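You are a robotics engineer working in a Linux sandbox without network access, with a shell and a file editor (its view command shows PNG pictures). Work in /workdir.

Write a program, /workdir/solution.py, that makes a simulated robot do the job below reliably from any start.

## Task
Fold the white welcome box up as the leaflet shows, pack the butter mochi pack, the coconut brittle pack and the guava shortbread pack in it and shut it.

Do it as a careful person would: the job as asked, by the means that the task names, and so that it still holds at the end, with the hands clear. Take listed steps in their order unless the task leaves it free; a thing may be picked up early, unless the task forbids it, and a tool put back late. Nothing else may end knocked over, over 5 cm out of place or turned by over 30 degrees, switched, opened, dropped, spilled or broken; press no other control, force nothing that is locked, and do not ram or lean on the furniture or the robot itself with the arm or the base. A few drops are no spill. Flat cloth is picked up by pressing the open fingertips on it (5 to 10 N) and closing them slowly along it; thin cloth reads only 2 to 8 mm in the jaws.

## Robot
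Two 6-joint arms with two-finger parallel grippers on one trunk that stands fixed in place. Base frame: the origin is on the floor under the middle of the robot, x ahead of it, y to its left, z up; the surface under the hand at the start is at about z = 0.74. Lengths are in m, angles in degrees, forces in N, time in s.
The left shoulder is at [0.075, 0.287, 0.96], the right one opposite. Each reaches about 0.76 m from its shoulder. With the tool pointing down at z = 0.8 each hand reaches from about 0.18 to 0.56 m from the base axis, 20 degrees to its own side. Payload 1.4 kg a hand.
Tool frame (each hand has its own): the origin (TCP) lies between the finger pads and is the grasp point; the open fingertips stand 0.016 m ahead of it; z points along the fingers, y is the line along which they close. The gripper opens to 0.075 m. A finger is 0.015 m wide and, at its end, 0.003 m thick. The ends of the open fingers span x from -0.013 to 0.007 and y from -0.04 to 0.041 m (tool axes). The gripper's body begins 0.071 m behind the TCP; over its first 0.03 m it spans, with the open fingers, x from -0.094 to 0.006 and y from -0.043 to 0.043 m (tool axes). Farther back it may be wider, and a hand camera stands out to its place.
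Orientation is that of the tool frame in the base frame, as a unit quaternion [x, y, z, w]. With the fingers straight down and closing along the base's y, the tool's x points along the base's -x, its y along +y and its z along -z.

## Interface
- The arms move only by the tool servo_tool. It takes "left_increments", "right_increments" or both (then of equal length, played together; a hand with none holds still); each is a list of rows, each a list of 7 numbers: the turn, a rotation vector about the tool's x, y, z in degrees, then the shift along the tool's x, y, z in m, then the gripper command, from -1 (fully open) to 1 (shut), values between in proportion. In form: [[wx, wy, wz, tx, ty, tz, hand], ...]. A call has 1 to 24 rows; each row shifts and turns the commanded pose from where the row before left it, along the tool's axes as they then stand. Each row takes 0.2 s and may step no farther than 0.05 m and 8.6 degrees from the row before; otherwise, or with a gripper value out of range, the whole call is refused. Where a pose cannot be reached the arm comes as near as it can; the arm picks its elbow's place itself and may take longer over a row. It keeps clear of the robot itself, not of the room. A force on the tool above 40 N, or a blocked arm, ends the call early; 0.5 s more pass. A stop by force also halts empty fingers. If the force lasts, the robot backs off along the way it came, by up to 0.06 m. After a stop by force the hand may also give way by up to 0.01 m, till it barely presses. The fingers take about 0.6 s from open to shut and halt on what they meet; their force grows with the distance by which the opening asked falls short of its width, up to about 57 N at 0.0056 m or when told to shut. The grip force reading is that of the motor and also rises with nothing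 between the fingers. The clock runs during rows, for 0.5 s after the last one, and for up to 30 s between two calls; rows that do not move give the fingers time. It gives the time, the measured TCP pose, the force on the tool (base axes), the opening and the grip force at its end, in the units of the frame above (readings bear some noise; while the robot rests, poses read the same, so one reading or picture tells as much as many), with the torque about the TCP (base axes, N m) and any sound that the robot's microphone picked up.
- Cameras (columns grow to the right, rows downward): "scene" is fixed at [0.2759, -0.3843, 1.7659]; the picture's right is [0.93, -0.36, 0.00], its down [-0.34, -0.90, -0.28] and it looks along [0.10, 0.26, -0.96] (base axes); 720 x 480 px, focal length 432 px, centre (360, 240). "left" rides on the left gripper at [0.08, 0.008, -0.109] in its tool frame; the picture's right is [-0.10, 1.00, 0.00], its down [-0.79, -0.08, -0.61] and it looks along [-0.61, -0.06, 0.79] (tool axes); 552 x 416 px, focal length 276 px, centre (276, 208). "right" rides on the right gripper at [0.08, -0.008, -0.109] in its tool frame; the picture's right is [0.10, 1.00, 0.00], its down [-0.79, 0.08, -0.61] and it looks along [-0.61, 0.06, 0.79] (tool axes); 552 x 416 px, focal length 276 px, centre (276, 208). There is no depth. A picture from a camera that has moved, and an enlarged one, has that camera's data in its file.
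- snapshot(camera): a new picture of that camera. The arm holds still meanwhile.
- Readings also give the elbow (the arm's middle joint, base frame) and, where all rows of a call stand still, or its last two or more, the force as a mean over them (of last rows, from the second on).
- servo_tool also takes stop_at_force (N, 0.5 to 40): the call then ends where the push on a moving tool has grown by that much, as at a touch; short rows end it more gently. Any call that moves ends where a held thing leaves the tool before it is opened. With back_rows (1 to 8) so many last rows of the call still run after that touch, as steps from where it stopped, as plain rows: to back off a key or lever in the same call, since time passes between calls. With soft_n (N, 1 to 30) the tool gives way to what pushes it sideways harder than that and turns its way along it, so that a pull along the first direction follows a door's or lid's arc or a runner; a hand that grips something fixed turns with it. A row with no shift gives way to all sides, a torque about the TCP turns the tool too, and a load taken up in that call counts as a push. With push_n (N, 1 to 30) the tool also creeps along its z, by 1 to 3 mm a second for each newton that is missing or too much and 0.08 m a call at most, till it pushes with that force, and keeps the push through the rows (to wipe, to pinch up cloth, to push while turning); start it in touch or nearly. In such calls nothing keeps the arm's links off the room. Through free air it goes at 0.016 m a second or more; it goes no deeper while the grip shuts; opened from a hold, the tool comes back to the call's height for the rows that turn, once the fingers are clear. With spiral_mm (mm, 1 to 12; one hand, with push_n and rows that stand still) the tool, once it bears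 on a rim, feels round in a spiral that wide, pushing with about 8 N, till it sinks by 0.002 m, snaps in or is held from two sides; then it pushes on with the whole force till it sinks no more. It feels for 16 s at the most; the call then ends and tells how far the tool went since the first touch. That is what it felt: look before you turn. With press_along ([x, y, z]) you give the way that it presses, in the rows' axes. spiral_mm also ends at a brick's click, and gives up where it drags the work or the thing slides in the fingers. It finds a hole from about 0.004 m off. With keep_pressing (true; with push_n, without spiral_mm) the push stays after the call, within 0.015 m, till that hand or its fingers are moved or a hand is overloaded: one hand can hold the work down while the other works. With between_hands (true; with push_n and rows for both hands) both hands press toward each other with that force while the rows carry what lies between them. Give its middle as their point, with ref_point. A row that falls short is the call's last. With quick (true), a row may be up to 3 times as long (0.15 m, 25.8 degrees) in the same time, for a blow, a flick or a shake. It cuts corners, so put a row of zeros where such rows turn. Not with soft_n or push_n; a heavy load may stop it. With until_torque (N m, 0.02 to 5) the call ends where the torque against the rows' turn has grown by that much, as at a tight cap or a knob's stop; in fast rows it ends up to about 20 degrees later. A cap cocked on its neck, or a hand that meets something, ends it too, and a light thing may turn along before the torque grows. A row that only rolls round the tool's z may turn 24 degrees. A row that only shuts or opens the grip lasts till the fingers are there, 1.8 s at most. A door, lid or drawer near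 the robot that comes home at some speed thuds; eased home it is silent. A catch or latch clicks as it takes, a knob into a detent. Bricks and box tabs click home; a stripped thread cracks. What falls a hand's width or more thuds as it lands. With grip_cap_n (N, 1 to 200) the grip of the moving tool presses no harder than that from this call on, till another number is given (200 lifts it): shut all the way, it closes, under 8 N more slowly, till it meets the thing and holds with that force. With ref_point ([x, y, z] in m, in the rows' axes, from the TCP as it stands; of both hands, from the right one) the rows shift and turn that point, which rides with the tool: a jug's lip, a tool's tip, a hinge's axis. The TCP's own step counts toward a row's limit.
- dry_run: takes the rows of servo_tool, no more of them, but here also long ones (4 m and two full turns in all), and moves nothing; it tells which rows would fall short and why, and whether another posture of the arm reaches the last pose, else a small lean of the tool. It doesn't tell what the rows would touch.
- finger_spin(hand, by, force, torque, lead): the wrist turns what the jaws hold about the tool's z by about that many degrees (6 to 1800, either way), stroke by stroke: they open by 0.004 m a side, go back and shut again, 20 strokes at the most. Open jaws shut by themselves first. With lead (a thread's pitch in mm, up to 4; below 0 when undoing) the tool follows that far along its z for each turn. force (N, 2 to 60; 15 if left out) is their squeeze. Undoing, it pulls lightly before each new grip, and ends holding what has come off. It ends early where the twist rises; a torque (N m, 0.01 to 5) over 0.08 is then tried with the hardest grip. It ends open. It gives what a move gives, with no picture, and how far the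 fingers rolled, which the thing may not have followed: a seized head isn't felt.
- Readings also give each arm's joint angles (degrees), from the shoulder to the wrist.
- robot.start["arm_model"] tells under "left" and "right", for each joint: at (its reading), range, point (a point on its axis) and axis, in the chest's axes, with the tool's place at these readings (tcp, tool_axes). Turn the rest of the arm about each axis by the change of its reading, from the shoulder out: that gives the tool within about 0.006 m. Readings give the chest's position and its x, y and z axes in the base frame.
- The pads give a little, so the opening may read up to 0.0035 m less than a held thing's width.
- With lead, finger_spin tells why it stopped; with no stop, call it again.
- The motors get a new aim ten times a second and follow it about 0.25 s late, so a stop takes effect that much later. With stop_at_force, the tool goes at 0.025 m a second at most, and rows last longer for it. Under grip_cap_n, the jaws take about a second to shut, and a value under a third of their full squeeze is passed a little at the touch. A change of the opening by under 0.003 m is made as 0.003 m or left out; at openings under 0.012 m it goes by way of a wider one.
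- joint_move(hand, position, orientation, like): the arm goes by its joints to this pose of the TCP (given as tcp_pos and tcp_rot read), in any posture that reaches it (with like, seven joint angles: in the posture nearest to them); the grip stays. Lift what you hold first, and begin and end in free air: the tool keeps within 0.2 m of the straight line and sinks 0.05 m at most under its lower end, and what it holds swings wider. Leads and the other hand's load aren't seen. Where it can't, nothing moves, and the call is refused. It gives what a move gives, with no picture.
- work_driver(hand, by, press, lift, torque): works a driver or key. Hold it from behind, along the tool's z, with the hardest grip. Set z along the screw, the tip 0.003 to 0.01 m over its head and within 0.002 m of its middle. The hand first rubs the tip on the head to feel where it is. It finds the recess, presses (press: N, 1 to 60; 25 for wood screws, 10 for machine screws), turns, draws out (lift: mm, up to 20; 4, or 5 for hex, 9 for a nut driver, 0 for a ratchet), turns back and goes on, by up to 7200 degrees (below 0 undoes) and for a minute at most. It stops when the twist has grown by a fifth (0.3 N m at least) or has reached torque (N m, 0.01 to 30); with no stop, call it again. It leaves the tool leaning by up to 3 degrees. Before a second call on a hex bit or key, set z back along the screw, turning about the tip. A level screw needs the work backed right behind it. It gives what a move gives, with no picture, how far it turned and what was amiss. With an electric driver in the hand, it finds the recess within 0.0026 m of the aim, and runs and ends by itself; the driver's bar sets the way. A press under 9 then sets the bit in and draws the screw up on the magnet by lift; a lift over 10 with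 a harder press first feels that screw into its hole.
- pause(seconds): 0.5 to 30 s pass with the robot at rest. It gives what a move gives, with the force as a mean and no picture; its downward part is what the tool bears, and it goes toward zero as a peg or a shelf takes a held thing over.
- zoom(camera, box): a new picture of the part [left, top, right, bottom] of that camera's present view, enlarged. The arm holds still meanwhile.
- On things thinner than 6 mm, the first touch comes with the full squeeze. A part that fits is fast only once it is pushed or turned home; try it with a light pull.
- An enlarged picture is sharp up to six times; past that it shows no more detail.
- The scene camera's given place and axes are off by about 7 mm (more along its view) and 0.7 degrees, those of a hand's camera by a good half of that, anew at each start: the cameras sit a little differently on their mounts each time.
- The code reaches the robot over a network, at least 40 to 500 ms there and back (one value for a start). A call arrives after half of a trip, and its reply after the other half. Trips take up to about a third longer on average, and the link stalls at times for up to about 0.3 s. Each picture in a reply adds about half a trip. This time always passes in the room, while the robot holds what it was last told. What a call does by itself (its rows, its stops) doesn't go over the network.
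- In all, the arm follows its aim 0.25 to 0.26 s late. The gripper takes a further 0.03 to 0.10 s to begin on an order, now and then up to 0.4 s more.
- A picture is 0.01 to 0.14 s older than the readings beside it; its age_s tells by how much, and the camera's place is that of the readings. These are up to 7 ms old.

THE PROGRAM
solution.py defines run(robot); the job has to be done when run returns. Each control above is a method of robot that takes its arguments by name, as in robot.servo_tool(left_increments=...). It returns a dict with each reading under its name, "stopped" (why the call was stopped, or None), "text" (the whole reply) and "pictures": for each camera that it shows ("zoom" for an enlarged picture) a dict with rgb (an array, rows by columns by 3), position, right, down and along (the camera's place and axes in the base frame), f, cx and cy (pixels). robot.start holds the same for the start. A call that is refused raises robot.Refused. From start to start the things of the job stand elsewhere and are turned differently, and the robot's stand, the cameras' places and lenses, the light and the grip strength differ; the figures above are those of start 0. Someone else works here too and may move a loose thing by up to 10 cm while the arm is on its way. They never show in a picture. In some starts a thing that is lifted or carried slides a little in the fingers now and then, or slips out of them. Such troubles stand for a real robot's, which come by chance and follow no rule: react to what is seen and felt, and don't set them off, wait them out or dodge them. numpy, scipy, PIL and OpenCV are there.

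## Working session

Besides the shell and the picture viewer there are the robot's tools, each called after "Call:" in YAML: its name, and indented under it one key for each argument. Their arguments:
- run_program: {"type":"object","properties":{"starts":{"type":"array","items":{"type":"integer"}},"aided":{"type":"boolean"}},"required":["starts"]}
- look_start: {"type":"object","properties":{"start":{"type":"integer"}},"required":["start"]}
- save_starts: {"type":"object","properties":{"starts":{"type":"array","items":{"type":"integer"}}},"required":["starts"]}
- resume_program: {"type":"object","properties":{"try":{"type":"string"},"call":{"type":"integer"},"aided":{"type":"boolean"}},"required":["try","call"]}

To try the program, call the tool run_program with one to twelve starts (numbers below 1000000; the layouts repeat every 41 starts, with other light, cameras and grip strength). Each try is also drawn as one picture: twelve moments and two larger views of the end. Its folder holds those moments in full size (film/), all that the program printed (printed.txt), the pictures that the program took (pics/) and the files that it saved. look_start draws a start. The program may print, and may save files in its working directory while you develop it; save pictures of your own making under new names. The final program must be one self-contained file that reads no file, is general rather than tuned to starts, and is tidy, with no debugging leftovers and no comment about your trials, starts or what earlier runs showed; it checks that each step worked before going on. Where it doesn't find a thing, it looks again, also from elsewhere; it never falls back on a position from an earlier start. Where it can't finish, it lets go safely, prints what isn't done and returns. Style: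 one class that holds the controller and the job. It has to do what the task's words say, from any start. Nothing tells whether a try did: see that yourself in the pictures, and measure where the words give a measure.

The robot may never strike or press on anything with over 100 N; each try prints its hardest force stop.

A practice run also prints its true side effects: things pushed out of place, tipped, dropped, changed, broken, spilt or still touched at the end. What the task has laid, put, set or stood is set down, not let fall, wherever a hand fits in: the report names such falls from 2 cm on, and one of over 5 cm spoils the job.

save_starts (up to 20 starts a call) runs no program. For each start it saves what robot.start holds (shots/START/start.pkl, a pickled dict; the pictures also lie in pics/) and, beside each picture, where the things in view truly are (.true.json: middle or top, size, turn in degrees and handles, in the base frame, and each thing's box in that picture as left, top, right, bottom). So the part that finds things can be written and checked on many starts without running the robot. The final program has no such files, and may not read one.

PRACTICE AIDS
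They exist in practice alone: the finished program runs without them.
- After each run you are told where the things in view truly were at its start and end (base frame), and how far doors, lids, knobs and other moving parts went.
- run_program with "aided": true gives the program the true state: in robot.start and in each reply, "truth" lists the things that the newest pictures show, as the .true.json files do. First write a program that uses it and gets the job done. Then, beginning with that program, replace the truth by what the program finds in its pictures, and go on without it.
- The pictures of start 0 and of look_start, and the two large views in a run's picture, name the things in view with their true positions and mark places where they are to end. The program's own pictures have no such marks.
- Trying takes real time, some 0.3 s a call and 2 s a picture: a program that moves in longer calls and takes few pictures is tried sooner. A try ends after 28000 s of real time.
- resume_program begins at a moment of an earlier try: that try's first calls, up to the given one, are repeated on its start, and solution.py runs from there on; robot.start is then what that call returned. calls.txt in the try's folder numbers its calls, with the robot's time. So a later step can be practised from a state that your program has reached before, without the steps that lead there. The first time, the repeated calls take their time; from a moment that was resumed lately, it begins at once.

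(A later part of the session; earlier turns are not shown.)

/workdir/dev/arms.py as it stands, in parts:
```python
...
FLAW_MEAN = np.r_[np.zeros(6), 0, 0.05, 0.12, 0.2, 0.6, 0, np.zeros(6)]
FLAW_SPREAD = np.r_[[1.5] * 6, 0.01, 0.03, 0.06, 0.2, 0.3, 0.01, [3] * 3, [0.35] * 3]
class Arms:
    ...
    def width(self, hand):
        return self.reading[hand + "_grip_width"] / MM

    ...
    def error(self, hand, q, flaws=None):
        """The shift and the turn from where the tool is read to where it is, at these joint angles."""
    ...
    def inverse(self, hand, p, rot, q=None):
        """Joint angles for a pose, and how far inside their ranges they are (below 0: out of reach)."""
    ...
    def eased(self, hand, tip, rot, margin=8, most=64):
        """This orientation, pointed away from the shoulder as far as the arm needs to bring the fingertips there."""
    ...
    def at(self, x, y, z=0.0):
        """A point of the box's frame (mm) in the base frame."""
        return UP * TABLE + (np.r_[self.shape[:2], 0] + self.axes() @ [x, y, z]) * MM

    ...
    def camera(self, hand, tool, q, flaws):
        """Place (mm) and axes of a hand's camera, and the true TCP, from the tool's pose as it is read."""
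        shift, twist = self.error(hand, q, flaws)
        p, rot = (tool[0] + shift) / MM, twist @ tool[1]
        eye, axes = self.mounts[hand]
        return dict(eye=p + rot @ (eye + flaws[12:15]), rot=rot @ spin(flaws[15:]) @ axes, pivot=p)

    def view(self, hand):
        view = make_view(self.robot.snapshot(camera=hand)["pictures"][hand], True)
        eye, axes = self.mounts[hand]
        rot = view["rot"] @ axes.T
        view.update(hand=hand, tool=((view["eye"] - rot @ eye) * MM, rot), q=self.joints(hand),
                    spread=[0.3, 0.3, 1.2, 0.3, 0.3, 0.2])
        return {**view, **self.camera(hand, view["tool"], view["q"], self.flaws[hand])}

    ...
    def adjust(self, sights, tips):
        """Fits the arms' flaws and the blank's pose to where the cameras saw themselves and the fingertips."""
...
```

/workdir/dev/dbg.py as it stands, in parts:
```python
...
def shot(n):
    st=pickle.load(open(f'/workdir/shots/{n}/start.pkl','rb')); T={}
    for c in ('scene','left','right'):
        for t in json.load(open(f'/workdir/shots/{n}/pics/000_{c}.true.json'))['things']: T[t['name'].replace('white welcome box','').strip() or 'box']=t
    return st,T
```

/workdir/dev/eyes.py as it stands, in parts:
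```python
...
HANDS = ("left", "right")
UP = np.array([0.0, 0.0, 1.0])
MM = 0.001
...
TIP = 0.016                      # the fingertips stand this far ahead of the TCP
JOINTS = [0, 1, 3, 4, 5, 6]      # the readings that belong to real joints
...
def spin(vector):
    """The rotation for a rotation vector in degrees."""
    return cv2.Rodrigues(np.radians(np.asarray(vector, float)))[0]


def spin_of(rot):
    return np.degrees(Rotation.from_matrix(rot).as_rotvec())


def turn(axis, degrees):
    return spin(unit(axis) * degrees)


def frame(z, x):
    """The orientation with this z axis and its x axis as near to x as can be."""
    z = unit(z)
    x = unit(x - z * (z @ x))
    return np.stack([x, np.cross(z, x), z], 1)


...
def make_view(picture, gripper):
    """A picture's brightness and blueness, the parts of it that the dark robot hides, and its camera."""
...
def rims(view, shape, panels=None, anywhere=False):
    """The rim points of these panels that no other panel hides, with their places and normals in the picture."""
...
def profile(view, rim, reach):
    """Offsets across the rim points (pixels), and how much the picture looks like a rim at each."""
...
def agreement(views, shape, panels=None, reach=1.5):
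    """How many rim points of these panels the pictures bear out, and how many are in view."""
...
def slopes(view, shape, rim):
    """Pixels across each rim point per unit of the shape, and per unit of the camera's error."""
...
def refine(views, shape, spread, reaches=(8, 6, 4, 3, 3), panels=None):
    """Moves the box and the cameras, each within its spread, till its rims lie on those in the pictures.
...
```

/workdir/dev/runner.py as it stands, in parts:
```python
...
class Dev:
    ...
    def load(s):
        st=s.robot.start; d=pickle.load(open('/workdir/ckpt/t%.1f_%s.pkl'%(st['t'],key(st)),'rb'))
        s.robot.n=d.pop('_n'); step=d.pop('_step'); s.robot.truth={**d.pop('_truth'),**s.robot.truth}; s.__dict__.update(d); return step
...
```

```bash
cd /workdir; cat > dev/t_design.py <<'E'
import sys; sys.path.insert(0,'/workdir/dev')
from dbg import *
from arms import *
class R: pass
r=R(); r.start=shot(5)[0]; j=Arms(r); rng=np.random.default_rng(0)
base={h:make_view(r.start['pictures'][h],True) for h in HANDS}
def station(hand,s):
    x,y,z,lean,pitch,roll=s
    rot=j.eased(hand,j.at(x,y,z),spin([-lean,-pitch,0])@frame(-UP,turn(UP,roll)@[-1,0,0])); p=j.at(x,y,z)-rot[:,2]*TIP
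    q,m=j.inverse(hand,p,rot); return p,rot,q,m
def jac(hand,p,rot,q):
    c0=j.camera(hand,(p,rot),q,FLAW_MEAN); J=np.zeros((6,21)); T=np.zeros((6,21))
    for k in range(18):
        f=FLAW_MEAN.copy(); f[k]+=.01; c=j.camera(hand,(p,rot),q,f); tw=c['rot']@c0['rot'].T
        J[:,3+k]=np.r_[c['eye']+tw@(c0['pivot']-c0['eye'])-c0['pivot'],spin_of(tw)]/.01
        T[:,3+k]=np.r_[c['pivot']-c0['pivot'],spin_of(j.error(hand,q,f)[1]@j.error(hand,q)[1].T)]/.01
    J[0,0]=J[1,1]=-1; J[:3,2]=-np.radians(np.cross(UP,c0['pivot']-[*j.shape[:2],0])); J[5,2]=-1
    return c0,J,T
def info(hand,s):
    p,rot,q,m=station(hand,s)
    if m<6: return None
    c,J,_=jac(hand,p,rot,q); v={**base[hand],**c}; rim=rims(v,j.shape)
    if rim['weight'].sum()<70: return None
    A=slopes(v,j.shape,rim)[1]; I=A.T@(A*(0.15*rim['weight'])[:,None])+np.eye(6)*1e-3
    return J.T@np.linalg.inv(np.linalg.inv(I)+np.diag([.8]*3+[.15]*3)**2)@J
def tool(hand,tip,lean,roll):
    rot=j.eased(hand,tip,spin([-lean,0,0])@frame(-UP,turn(UP,roll)@[-1,0,0])); p=tip-rot[:,2]*TIP
    return jac(hand,p,rot,j.inverse(hand,p,rot)[0])[2]
work={'right':[((.33,-.15,.74),0,90),((.52,-.15,.74),0,90),((.52,-.38,.74),0,90),((.33,-.38,.74),0,-90),((.42,-.46,.74),0,0),((.42,-.25,.78),-35,0)],
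      'left':[((.42,-.05,.78),20,0),((.42,-.05,.78),48,0),((.42,-.13,.75),0,0),((.3,.15,.75),0,60),((.6,.2,.75),0,0),((.45,.12,.75),0,-80)]}
cur={"right": [(40, 0, 110, 0, 0, 90), (-20, 90, 70, -25, 10, 90), (60, 110, 90, -30, 0, 0),(30, -70, 60, 0, 25, 0), (20, 60, 60, 10, 0, -90), (70, -20, 80, 10, -10, -90)],
 "left": [(60, -60, 110, 10, 10, 0), (20, -110, 60, 48, 10, 0), (30, -20, 70, 20, 20, -70),(70, -120, 60, 0, 0, 60), (0, -130, 90, 0, 15, -90), (80, -100, 50, 25, 25, 0)]}
blanks=[(460,-160,175),(400,-250,160),(510,-100,195)]
for hand in HANDS:
    Ts=[tool(hand,np.array(t),l,ro) for t,l,ro in work[hand]]
    P=np.diag(np.r_[30,30,3,FLAW_SPREAD[:12],1.2,.7,1.2,.35,.35,.35]**-2.); P[3,3]=100
    cost=lambda H:np.array([np.diag(T@np.linalg.inv(H)@T.T) for T in Ts])
    def infos(s):
        o=[]
        for b in blanks: j.shape[:3]=b; i=info(hand,s); o.append(0*P if i is None else i)
        return np.array(o)
    H=P+sum(infos(s) for s in cur[hand]); print(hand,'now',np.sqrt(cost(H[0]).mean(0)).round(2))
    C=[(rng.choice([-60,0,60,120,170]),rng.choice([-200,-130,-60,0] if hand=='left' else [-120,-40,40,120,200,280]),rng.choice([60,110,170]),rng.choice([-20,0,20,45] if hand=='left' else [-35,-15,0,20]),rng.choice([-20,0,25]),rng.choice([-90,-45,0,45,90])) for _ in range(260)]
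    I=[infos(s) for s in C]; H=np.array([P]*3)
    for it in range(8):
        sc=[sum((cost(h).mean(0)*[.3,.3,1,8,8,0]).sum() for h in H+i) for i in I]; k=int(np.argmin(sc)); H=H+I[k]
        print(tuple(int(v) for v in C[k]),[int(i.any()) for i in I[k]],np.sqrt(cost(H[0]).mean(0)).round(2).tolist()); I[k]=I[k]*0
E
python3 dev/t_design.py
```

```text
left now [1.4 1.1 0.9 0.2 0.2 0.3]
(120, 0, 110, -20, -20, 0) [1, 1, 1] [3.43, 2.15, 1.59, 0.42, 0.55, 1.27]
(0, -200, 110, 45, 0, -90) [1, 1, 1] [1.97, 1.25, 1.36, 0.22, 0.3, 0.68]
(170, 0, 170, -20, 25, -90) [1, 1, 1] [1.6, 1.05, 1.0, 0.18, 0.22, 0.43]
(170, -60, 60, 45, 25, 45) [1, 1, 1] [1.2, 0.92, 0.92, 0.16, 0.18, 0.35]
(0, 0, 60, 45, -20, 45) [1, 1, 1] [1.1, 0.87, 0.76, 0.13, 0.17, 0.33]
(0, -200, 110, 45, -20, -90) [1, 1, 1] [1.04, 0.85, 0.68, 0.12, 0.16, 0.33]
(170, -200, 170, -20, 25, 0) [1, 1, 1] [0.97, 0.83, 0.63, 0.11, 0.15, 0.32]
(-60, -60, 60, -20, 25, 45) [1, 1, 1] [0.92, 0.82, 0.58, 0.1, 0.14, 0.29]
right now [1.6 1.  1.2 0.1 0.2 0.4]
(0, -40, 60, 0, 0, 45) [1, 1, 1] [4.07, 2.29, 1.49, 0.48, 0.57, 1.31]
(120, 280, 110, -35, 0, 45) [1, 1, 1] [1.83, 1.22, 1.24, 0.24, 0.26, 0.49]
(120, 40, 60, 0, 25, -45) [1, 1, 1] [1.34, 0.98, 1.12, 0.17, 0.19, 0.43]
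(0, -40, 60, 20, 0, -45) [1, 1, 1] [1.15, 0.91, 0.94, 0.15, 0.16, 0.39]
(170, 40, 60, 20, 25, 90) [1, 1, 1] [0.95, 0.83, 0.86, 0.13, 0.15, 0.33]
(60, -120, 110, -35, -20, -90) [1, 1, 1] [0.92, 0.82, 0.76, 0.12, 0.14, 0.33]
(120, 200, 60, -15, 25, -90) [1, 1, 1] [0.77, 0.78, 0.72, 0.12, 0.13, 0.3]
(60, -40, 170, -35, -20, 45) [1, 1, 1] [0.76, 0.78, 0.66, 0.11, 0.13, 0.3]
```

```bash
cd /workdir; cat > dev/t_cal.py <<'E'
import sys; sys.path.insert(0,'/workdir/dev')
from dbg import *
from arms import *
import arms
np.set_printoptions(precision=2)
class R: pass
out={}
for n in (5,6,2):
    D=pickle.load(open(f'/workdir/runs/076_start{n}/views.pkl','rb')); r=R(); r.start=shot(n)[0]; j=Arms(r); T=D['truth']
    d=np.array(T['lid flap']['centre'][:2])-np.array(T['inner wall']['centre'][:2])
    cs=np.mean([T[k]['centre'][:2] for k in ('box','right side','left side','front wall','back wall') if k in T],0)
    true=np.r_[cs/MM,(np.degrees(np.arctan2(d[1],d[0]))-90)%360]; j.shape[:3]=true
    sights=[]; L={h:[] for h in HANDS}; tips={}
    for d in D['data'][2:]:
        h=d['cam']; j.reading=d['reading']; r.snapshot=lambda camera:{'pictures':{camera:d['pic']}}
        v=j.view(h); v['spread']=[8,8,8,3,3,3]
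        shape,(seen,),I=refine([v],j.shape,np.full(17,.001),(24,18,14,10,7,5,4,3,3)); g,t=agreement([seen],shape)
        if j.width(h)>70: L[h].append(v['light']); tips[h]={**v,'light':np.percentile(L[h],70,axis=0)}
        if g>0.7*t: sights.append(({k:x for k,x in seen.items() if k not in('rgb','light','blue','blind')},shape,np.linalg.inv(np.linalg.cholesky(np.linalg.inv(I[-6:,-6:])+np.diag([.5]*3+[.1]*3)**2))))
    j.adjust(sights,tips); j.adjust(sights,tips); print(n,len(sights),j.shape[:3]-true,'rms',np.sqrt((j.fitted.fun[47:]**2).mean()),j.fitted.fun[39:47])
    for h in HANDS: print(j.flaws[h])
    out[n]=(sights,tips,true)
pickle.dump(out,open('/workdir/dev/sights.pkl','wb'))
E
python3 dev/t_cal.py
```

```text
5 32 [-4.71 -1.01  0.24] rms 1.897091225292692 [ 2.24  0.58  2.43 -0.57 -0.75  0.81  1.46 -0.39]
[ 0.29  0.24 -1.06  1.16  0.76 -1.65  0.    0.01  0.15  0.35  0.59  0.    2.68  0.32  0.34 -0.7  -0.05  0.04]
[ 0.55 -1.63  0.68 -0.8   0.91 -2.44 -0.    0.06  0.19  0.3   0.66 -0.    0.96  1.6  -2.04  0.22  0.46  0.23]
6 32 [2.1  1.49 0.3 ] rms 0.8714867901657483 [-0.18 -1.32  0.76 -0.63  0.04 -0.33 -0.24 -0.44]
[-0.68 -0.41 -0.22 -0.09 -0.36  1.96  0.    0.05  0.12  0.31  0.78 -0.   -1.76 -1.88  0.3  -0.55 -0.35 -0.09]
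[-0.04 -1.08  0.22 -1.45 -0.78 -0.5  -0.    0.06  0.12  0.32  0.65  0.    2.23  0.26  1.93  0.48  0.49  0.08]
2 22 [ 1.6  -5.13 -0.28] rms 1.1973993355942656 [ 1.14  0.73  0.54  1.04 -0.15 -0.31 -0.32  0.36]
[-0.56 -0.07 -0.5  -0.99 -2.13  1.51  0.    0.02  0.13  0.34  0.63  0.    0.83 -0.55 -0.31  0.11 -0.13 -0.05]
[-0.74 -1.51  0.42 -1.55 -0.77 -1.3   0.    0.07  0.16  0.19  0.54 -0.    2.68 -1.9  -4.19  0.02  0.47  0.33]
```

```bash
cd /workdir; cat > dev/t_cal2.py <<'E'
import sys; sys.path.insert(0,'/workdir/dev')
from dbg import *
from arms import *
np.set_printoptions(precision=2)
class R: pass
S=pickle.load(open('/workdir/dev/sights.pkl','rb'))
# lens check: add focal and radial terms to single-view fits
for n in (5,6,2):
    D=pickle.load(open(f'/workdir/runs/076_start{n}/views.pkl','rb')); sights,tips,true=S[n]
    for hand in HANDS:
        H=np.zeros((4,4)); b=np.zeros(4)
        for seen,shape,_ in sights:
            if seen['hand']!=hand: continue
            d=[d for d in D['data'][2:] if np.allclose(np.radians(np.array(d['reading'][hand+'_joint angles'])[JOINTS]),seen['q']) and d['cam']==hand][0]
            v={**make_view(d['pic'],True),**seen}; rim=rims(v,shape); off,lk=profile(v,rim,2.5); k=lk.argmax(1); ok=(lk.max(1)>1.2)&(k>0)&(k<len(off)-1)
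            rr=rim['at']-v['middle']; rad=np.sum(rr*rim['normal'],1)
            A=np.c_[slopes(v,shape,rim)[1],rad/100,rad*np.sum(rr**2,1)/276**2/100,np.ones(len(rad)),rim['weight']*0+276/np.linalg.norm(rim['points']-v['eye'],axis=1)][ok]; y=off[k][ok]; w=rim['weight'][ok]
            M=A.T@(A*w[:,None])+1e-6*np.eye(10); g=A.T@(w*y); Mi=np.linalg.inv(M[:6,:6])
            H+=M[6:,6:]-M[6:,:6]@Mi@M[:6,6:]; b+=g[6:]-M[6:,:6]@Mi@g[:6]
        print(n,hand,'f%, k1%, px bias, mm bias',np.linalg.solve(H,b),np.sqrt(np.diag(np.linalg.inv(H))))
E
python3 dev/t_cal2.py
```

```text
5 left f%, k1%, px bias, mm bias [ 0.03 -0.08 -0.58  0.75] [0.12 0.1  0.08 0.08]
5 right f%, k1%, px bias, mm bias [ 0.21  0.01 -0.84  1.11] [0.2  0.11 0.15 0.15]
6 left f%, k1%, px bias, mm bias [ 0.02 -0.06 -0.44  0.6 ] [0.16 0.14 0.11 0.1 ]
6 right f%, k1%, px bias, mm bias [-0.08  0.06 -0.72  0.94] [0.22 0.12 0.15 0.15]
2 left f%, k1%, px bias, mm bias [-0.3  -0.5  -0.41  0.7 ] [0.19 0.18 0.14 0.14]
2 right f%, k1%, px bias, mm bias [ 0.13  0.   -0.51  0.81] [0.22 0.13 0.18 0.18]
```

```bash
cd /workdir; ls; ls dev; wc -l dev/*.py; cat dev/eyes.py
```

```text
ckpt
dev
pics
runs
shots
solution.py
start0
__pycache__
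arms.py
dbg.py
errs.pkl
exp_flat.py
exp_views.py
eyes.py
fit.py
geo.py
job.py
job_v1.py
job_v2.py
kin.py
lib.py
mont.py
mosaic.npy
off.py
outline.py
reach.py
rect.py
runner.py
sights.pkl
t_cal.py
t_cal2.py
t_design.py
t_kin.py
t_outline.py
t_search.py
t_tips.py
top.py
vis.py
   383 dev/arms.py
    19 dev/dbg.py
    53 dev/exp_flat.py
    25 dev/exp_views.py
   336 dev/eyes.py
   172 dev/fit.py
    21 dev/geo.py
   784 dev/job.py
   642 dev/job_v1.py
   784 dev/job_v2.py
    32 dev/kin.py
   171 dev/lib.py
    10 dev/mont.py
     6 dev/off.py
    20 dev/outline.py
    28 dev/reach.py
    14 dev/rect.py
    59 dev/runner.py
    23 dev/t_cal.py
    20 dev/t_cal2.py
    47 dev/t_design.py
    24 dev/t_kin.py
    31 dev/t_outline.py
     9 dev/t_search.py
    24 dev/t_tips.py
    13 dev/top.py
    51 dev/vis.py
  3801 total
"""Fold the welcome box, pack the three packs in it and shut it."""
import cv2
import numpy as np
from scipy.optimize import least_squares
from scipy.spatial.transform import Rotation

HANDS = ("left", "right")
UP = np.array([0.0, 0.0, 1.0])
MM = 0.001
TABLE = 0.74
CARD = 3.0                       # thickness of the card, mm
TIP = 0.016                      # the fingertips stand this far ahead of the TCP
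JOINTS = [0, 1, 3, 4, 5, 6]      # the readings that belong to real joints
STIFFNESS = np.array([350.0, 400.0, 300.0, 20.0, 22.0, 20.0])   # N m per radian

# Creases of the blank in its own frame (mm; y from the front wall to the lid):
# parent panel, a point on the crease, direction to the free edge, depth of the panel.
CREASES = {
    "right side": ("base", (86.5, 0), (1, 0), 47.5),
    "left side": ("base", (-86.5, 0), (-1, 0), 47.5),
    "right front ear": ("right side", (110, -88.3), (0, -1), 60),
    "left front ear": ("left side", (-110, -88.3), (0, -1), 60),
    "right back ear": ("right side", (110, 88.3), (0, 1), 55),
    "left back ear": ("left side", (-110, 88.3), (0, 1), 55),
    "front wall": ("base", (0, -91.5), (0, -1), 48.2),
    "wall top": ("front wall", (0, -139.7), (0, -1), 6.7),
    "inner wall": ("wall top", (0, -146.4), (0, -1), 46),
    "back wall": ("base", (0, 91.5), (0, 1), 48.1),
    "lid": ("back wall", (0, 139.6), (0, 1), 172.7),
    "right lid wing": ("lid", (82.2, 225), (1, 0), 39.4),
    "left lid wing": ("lid", (-82.2, 225), (-1, 0), 39.4),
    "lid flap": ("lid", (0, 312.3), (0, 1), 39.4),
}
PANELS = ["base", *CREASES]

# Corners of the panels and of the slots on the blank's right half; the left half mirrors them.
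CORNERS = {
    "base": [(86.5, -91.5), (86.5, 91.5)],
    "side": [(86.5, -88.3), (134, -88.3), (134, 88.3), (86.5, 88.3)],
    "front ear": [(89.5, -88.3), (89.5, -148.2), (122, -148.2), (131.8, -128.5), (131.8, -88.3)],
    "back ear": [(89.5, 88.3), (131.8, 88.3), (131.8, 123.5), (122, 143.2), (89.5, 143.2)],
    "front wall": [(86.5, -139.7), (86.5, -91.5)],
    "wall top": [(83.7, -146.4), (83.7, -139.7)],
    "inner wall": [(30.5, -192.5), (30.5, -195.5), (64.5, -195.5), (64.5, -192.5), (80.7, -192.5), (83.7, -146.4)],
    "back wall": [(86.5, 91.5), (86.5, 139.6)],
    "lid": [(82.2, 139.6), (82.2, 312.3)],
    "lid wing": [(82.2, 145.5), (90.5, 148), (99.5, 155.2), (109.5, 167.7), (121.6, 190), (121.6, 290), (82.2, 305)],
    "lid flap": [(77, 312.3), (65.7, 351.8)],
    "slot": [(28.8, -87.7), (28.8, -82.7), (65.8, -82.7), (65.8, -87.7)],
}


# -------------------------------------------------------------------- geometry

def unit(v):
    return np.asarray(v, float) / np.linalg.norm(v)


def spin(vector):
    """The rotation for a rotation vector in degrees."""
    return cv2.Rodrigues(np.radians(np.asarray(vector, float)))[0]


def spin_of(rot):
    return np.degrees(Rotation.from_matrix(rot).as_rotvec())


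def turn(axis, degrees):
    return spin(unit(axis) * degrees)


def frame(z, x):
    """The orientation with this z axis and its x axis as near to x as can be."""
    z = unit(z)
    x = unit(x - z * (z @ x))
    return np.stack([x, np.cross(z, x), z], 1)


def sin(degrees):
    return np.sin(np.radians(degrees))


def cos(degrees):
    return np.cos(np.radians(degrees))


def wrap(degrees):
    return (degrees + 180) % 360 - 180


def outline(name):
    side, _, rest = name.partition(" ")
    if side in HANDS:
        corners = np.array(CORNERS[rest], float)
        return corners if side == "right" else corners[::-1] * [-1, 1]
    half = np.array(CORNERS[name], float)
    return np.vstack([half, half[::-1] * [-1, 1]])


def chain(name):
    """The creases between the base and this panel."""
    return [] if name == "base" else chain(CREASES[name][0]) + [name]


def layout(shape):
    """Rotation and shift (mm, base frame) of each panel for a shape: x, y, yaw and the angles of the creases."""
    poses = {"base": (turn(UP, shape[2]), np.r_[shape[:2], TABLE / MM])}
    for (name, (parent, point, outward, _)), angle in zip(CREASES.items(), shape[3:]):
        rot, shift = poses[parent]
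        fold, hinge = turn((outward[1], -outward[0], 0), angle), np.array([*point, CARD / 2])
        poses[name] = rot @ fold, shift + rot @ (hinge - fold @ hinge)
    return np.array([pose[0] for pose in poses.values()]), np.array([pose[1] for pose in poses.values()])


def rim_points(gap=5.0):
    """Points along the rims of the panels: their panel, place, way out of the card and crease (-1: a cut edge)."""
    rows = []
    for name, corners in [(name, outline(name)) for name in PANELS] + [("base", outline(h + " slot")) for h in HANDS]:
        hinges = [(k, *crease[1:3]) for k, (child, crease) in enumerate(CREASES.items()) if name in (child, crease[0])]
        for a, b in zip(corners, np.roll(corners, -1, 0)):
            count, out = int(np.linalg.norm(b - a) / gap), unit([b[1] - a[1], a[0] - b[0]])
            for i in range(count):
                point = a + (b - a) * (i + 0.5) / count
                on = [k for k, pin, way in hinges if abs((point - pin) @ way) < 0.5 and abs(out @ way) > 0.99]
                rows.append((PANELS.index(name), *point, *out, max(on + [-1])))
    rows = np.array(rows, float)
    return rows[:, 0].astype(int), rows[:, 1:3], rows[:, 3:5], rows[:, 5].astype(int)


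def hull_lines(name):
    hull = cv2.convexHull(outline(name).astype(np.float32))[:, 0].astype(float)
    out = np.array([unit((b[1] - a[1], a[0] - b[0])) for a, b in zip(hull, np.roll(hull, -1, 0))])
    return out, np.sum(out * hull, 1)


RIM_PANEL, RIM_PLACE, RIM_OUT, RIM_CREASE = rim_points()
HULLS = [hull_lines(name) for name in PANELS]
CARRIED = np.array([[crease in chain(name) for crease in CREASES] for name in PANELS])


# -------------------------------------------------------------------- pictures (lengths in mm)

def make_view(picture, gripper):
    """A picture's brightness and blueness, the parts of it that the dark robot hides, and its camera."""
    rgb = cv2.GaussianBlur(np.array(picture["rgb"], np.float32), (0, 0), 0.8) + 6
    light, blue = np.log(rgb.mean(2)), np.log(2 * rgb[..., 2] / (rgb[..., 0] + rgb[..., 1]))
    dark = (light < np.percentile(light, 85) - 0.9).astype(np.uint8)
    blind = cv2.dilate(cv2.morphologyEx(dark, cv2.MORPH_OPEN, np.ones((7, 7))), np.ones((9, 9)))
    if gripper:
        blind[300:] = 1
    axes = np.array([picture[key] for key in ("right", "down", "along")]).T
    return dict(rgb=rgb, light=light, blue=blue, blind=blind, f=float(picture["f"]),
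                middle=np.array([picture["cx"], picture["cy"]]) - 0.5,
                eye=np.array(picture["position"]) / MM, rot=Rotation.from_matrix(axes).as_matrix())


def displaced(view, error):
    """The view with its camera shifted and turned about its pivot."""
    rot = spin(error[3:])
    return {**view, "eye": view["pivot"] + error[:3] + rot @ (view["eye"] - view["pivot"]),
            "rot": rot @ view["rot"], "pivot": view["pivot"] + error[:3]}


def pixels(view, points):
    local = (points - view["eye"]) @ view["rot"]
    return view["middle"] + view["f"] * local[..., :2] / np.maximum(local[..., 2:], 1)


def sample(image, at, outside=None):
    at = at.astype(np.float32)
    if outside is None:
        return cv2.remap(image, at[..., 0], at[..., 1], cv2.INTER_LINEAR, borderMode=cv2.BORDER_REPLICATE)
    return cv2.remap(image, at[..., 0], at[..., 1], cv2.INTER_NEAREST, borderValue=outside)


def crossings(rots, shifts, eye, points):
    """For each panel and point: how far beyond the point the line of sight meets the panel (nan: nowhere)."""
    beyond = np.full((len(rots), len(points)), np.nan)
    length = np.linalg.norm(points - eye, axis=1)
    for k, (rot, shift, (out, limit)) in enumerate(zip(rots, shifts, HULLS)):
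        start, ray = (eye - shift) @ rot, (points - eye) @ rot
        share = (CARD * (start[2] > CARD / 2) - start[2]) / (ray[:, 2] + 1e-9)
        inside = np.all((start[:2] + share[:, None] * ray[:, :2]) @ out.T < limit, 1) & (share > 0)
        beyond[k, inside] = ((share - 1) * length)[inside]
    return beyond


def rims(view, shape, panels=None, anywhere=False):
    """The rim points of these panels that no other panel hides, with their places and normals in the picture."""
    rots, shifts = layout(shape)
    wanted = np.r_[shape[3:] > 35, True][RIM_CREASE] & (True if panels is None else panels[RIM_PANEL])
    index = np.flatnonzero(wanted)
    own = RIM_PANEL[index]
    inner = np.einsum("ki,ki->k", view["eye"] - shifts, rots[:, :, 2]) > CARD / 2
    points = np.einsum("nij,nj->ni", rots[own], np.c_[RIM_PLACE[index], CARD * inner[own]]) + shifts[own]
    out = np.einsum("nij,nj->ni", rots[own][:, :, :2], RIM_OUT[index])
    at = pixels(view, points)
    tangent = pixels(view, points + np.cross(rots[own][:, :, 2], out)) - at
    scale = np.linalg.norm(tangent, axis=1) + 1e-9
    normal = tangent[:, ::-1] * [1, -1] / scale[:, None]
    facing = np.sum(normal * (pixels(view, points + out) - at), 1)
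    rim = dict(panel=own, points=points, at=at, normal=normal * np.sign(facing)[:, None], weight=np.minimum(scale, 1))
    keep = ((points - view["eye"]) @ view["rot"][:, 2] > 30) & (np.abs(facing) > 0.05 * scale)
    if not anywhere:
        keep &= np.all((at > 4) & (at < np.array(view["blind"].shape[::-1]) - 5), 1)
        keep[keep] = view["blind"][tuple(at[keep].round().astype(int).T[::-1])] == 0
    rim = {key: value[keep] for key, value in rim.items()}
    others = np.arange(len(PANELS))[:, None] != rim["panel"]
    beside = rim["points"] + 2 * rim["normal"] @ view["rot"][:, :2].T
    rim["backed"] = np.any(others & (crossings(rots, shifts, view["eye"], beside) > -4), 0)
    keep = ~np.any(others & (crossings(rots, shifts, view["eye"], rim["points"]) < -1), 0)
    return {key: value[keep] for key, value in rim.items()}


def rim_likeness(light, blue, backed):
    """How plainly these steps in brightness and blueness show the white card's rim; 1 is just plain."""
    return np.maximum(blue, 0) / 0.03 + np.where(backed, np.abs(light), np.maximum(light, -0.3 * light)) / 0.1


def squash(likeness):
    return likeness ** 2 / (1 + likeness ** 2)


def profile(view, rim, reach):
    """Offsets across the rim points (pixels), and how much the picture looks like a rim at each."""
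    offsets = np.arange(-reach, reach + 0.1, 0.5)
    normal = rim["normal"][:, None]
    if not len(normal):
        return offsets, np.zeros((0, len(offsets)))
    grid = rim["at"][:, None] + normal * offsets[:, None]
    steps = [sum(sign * sample(view[channel], grid + side * normal[..., ::-1] * [1, -1] - 1.2 * sign * normal)
                 for side in (-2, 0, 2) for sign in (1, -1)) / 3 for channel in ("light", "blue")]
    return offsets, rim_likeness(*steps, rim["backed"][:, None]) * (sample(view["blind"], grid, 1) == 0)


def agreement(views, shape, panels=None, reach=1.5):
    """How many rim points of these panels the pictures bear out, and how many are in view."""
    good = total = 0.0
    for view in views:
        rim = rims(view, shape, panels)
        good += squash(profile(view, rim, reach)[1].max(1)) @ rim["weight"]
        total += rim["weight"].sum()
    return good, total


def slopes(view, shape, rim):
    """Pixels across each rim point per unit of the shape, and per unit of the camera's error."""
    rots, shifts = layout(shape)
    points = rim["points"]
    local = (points - view["eye"]) @ view["rot"]
    pull = np.c_[rim["normal"], -np.sum(rim["normal"] * local[:, :2], 1) / local[:, 2]]
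    pull = view["f"] * pull / local[:, 2:] @ view["rot"].T
    axes = np.einsum("kij,kj->ki", rots[1:], [(c[2][1], -c[2][0], 0) for c in CREASES.values()])
    pins = np.einsum("kij,kj->ki", rots[1:], [(*c[1], CARD / 2) for c in CREASES.values()]) + shifts[1:]
    folds = np.einsum("nki,ni->nk", np.cross(axes, points[:, None] - pins), pull) * CARRIED[rim["panel"]]
    yaw = np.sum(np.cross(UP, points - shifts[0]) * pull, 1)
    return (np.c_[pull[:, :2], np.radians(np.c_[yaw, folds])],
            -np.c_[pull, np.radians(np.cross(points - view["pivot"], pull))])


def refine(views, shape, spread, reaches=(8, 6, 4, 3, 3), panels=None):
    """Moves the box and the cameras, each within its spread, till its rims lie on those in the pictures.

    Gives the shape, the views with their cameras put right, and the information matrix of both."""
    n = len(shape)
    prior = np.r_[shape, np.zeros(6 * len(views))]
    stiffness = np.r_[spread, np.ravel([view["spread"] for view in views])] ** -2.0
    slots, x = [slice(k, k + 6) for k in range(n, len(prior), 6)], prior.copy()
    for reach in reaches:
        found = []
        for view, slot in zip(views, slots):
            view = displaced(view, x[slot])
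            rim = rims(view, x[:n], panels)
            offsets, likeness = profile(view, rim, reach)
            peak = (likeness >= np.roll(likeness, 1, 1)) & (likeness > np.roll(likeness, -1, 1)) & (abs(offsets) < reach)
            merit = squash(likeness) * peak * np.exp(-0.5 * (offsets / (0.6 * reach)) ** 2)
            rows = np.zeros((len(merit), len(x)))
            rows[:, :n], rows[:, slot] = slopes(view, x[:n], rim)
            found.append((rows, offsets[merit.argmax(1)], 0.3 * merit.max(1) ** 2 * rim["weight"]))
        rows, gaps, weights = (np.concatenate(part) for part in zip(*found))
        step, width = np.zeros(len(x)), reach / 2
        for _ in range(6):
            trust = weights / (1 + ((gaps - rows @ step) / width) ** 2) ** 2
            information = np.diag(stiffness) + rows.T @ (rows * trust[:, None])
            step = np.linalg.solve(information, stiffness * (prior - x) + rows.T @ (trust * gaps))
            width = max(1.2, 0.7 * width)
        x += step
    return x[:n], [displaced(view, x[slot]) for view, slot in zip(views, slots)], information


def rim_maps(view, slack):
    """For 16 directions: how much each pixel, give or take the slack, looks like a rim that faces that way."""
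    light, blue = (np.stack(np.gradient(view[channel])[::-1], -1) * -2.4 for channel in ("light", "blue"))
    maps = []
    for angle in np.arange(16) * 22.5:
        normal, tangent = np.float32([cos(angle), sin(angle)]), np.float32([-sin(angle), cos(angle)])
        likeness = (rim_likeness(light @ normal, blue @ normal, False)
                    - 1.5 * rim_likeness(light @ tangent, np.abs(blue @ tangent), True))
        score = squash(np.maximum(cv2.blur(likeness, (3, 3)), 0)) * (view["blind"] == 0)
        score = cv2.blur(cv2.dilate(score, np.ones((2 * slack + 1,) * 2)), (slack | 1,) * 2)
        score -= np.where(view["blind"], score, cv2.blur(score, (41, 41)))
        maps.append(np.pad(score[1:-1, 1:-1], 1))
    return np.array(maps)


def search(views, shape, reach, swing, gap, panels=None, count=3):
    """The best few shapes among those with the box shifted and turned this far, tried on a grid."""
    xs, ys = (np.arange(-r, r + 0.1, gap) for r in reach)
    grid = np.stack(np.meshgrid(xs, ys, [0.0], indexing="ij"), -1).reshape(-1, 3)
    yaws = shape[2] + np.linspace(-swing, swing, 2 * int(np.ceil(swing / (0.4 * gap))) + 1)
    scores = np.zeros((len(yaws), len(grid)))
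    for view in views:
        distance = np.linalg.norm(view["eye"] - [*shape[:2], TABLE / MM])
        maps = rim_maps(view, int(np.ceil(0.5 * gap * view["f"] / distance)))
        for score, yaw in zip(scores, yaws):
            rim = {k: v[::3] for k, v in rims(view, np.r_[shape[:2], yaw, shape[3:]], panels, True).items()}
            way = np.round(np.degrees(np.arctan2(*rim["normal"].T[::-1])) / 22.5).astype(int) % 16
            at = np.clip(pixels(view, rim["points"] + grid[:, None]), 0, np.array(maps.shape[:0:-1]) - 1)
            at = at.round().astype(int)
            score += maps[way, at[..., 1], at[..., 0]] @ rim["weight"]
    shapes = []
    for _ in range(count):
        i, k = np.unravel_index(scores.argmax(), scores.shape)
        shapes.append(np.r_[shape[:2] + grid[k, :2], yaws[i], shape[3:]])
        scores[max(i - 2, 0):i + 3, np.linalg.norm(grid - grid[k], axis=1) < 2.5 * gap] = -np.inf
    return shapes


def fingertip(light, near):
    """The pixel of the tip of the dark finger that points up the picture near this place."""
    x, y = np.round(near).astype(int)
    patch = cv2.resize(np.exp(light[y - 24:y + 26, x - 24:x + 25]), None, fx=4, fy=4, interpolation=cv2.INTER_CUBIC)
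    level = (np.percentile(patch[-16:], 10) + np.median(patch[:80])) / 2
    label = cv2.connectedComponents((patch < level).astype(np.uint8))[1]
    rows, columns = np.nonzero(label == np.bincount(label[-1], label[-1] > 0).argmax())
    return np.array([x - 24 + (columns[rows < rows.min() + 14].mean() - 1.5) / 4, y - 24 + (rows.min() - 2) / 4])
```

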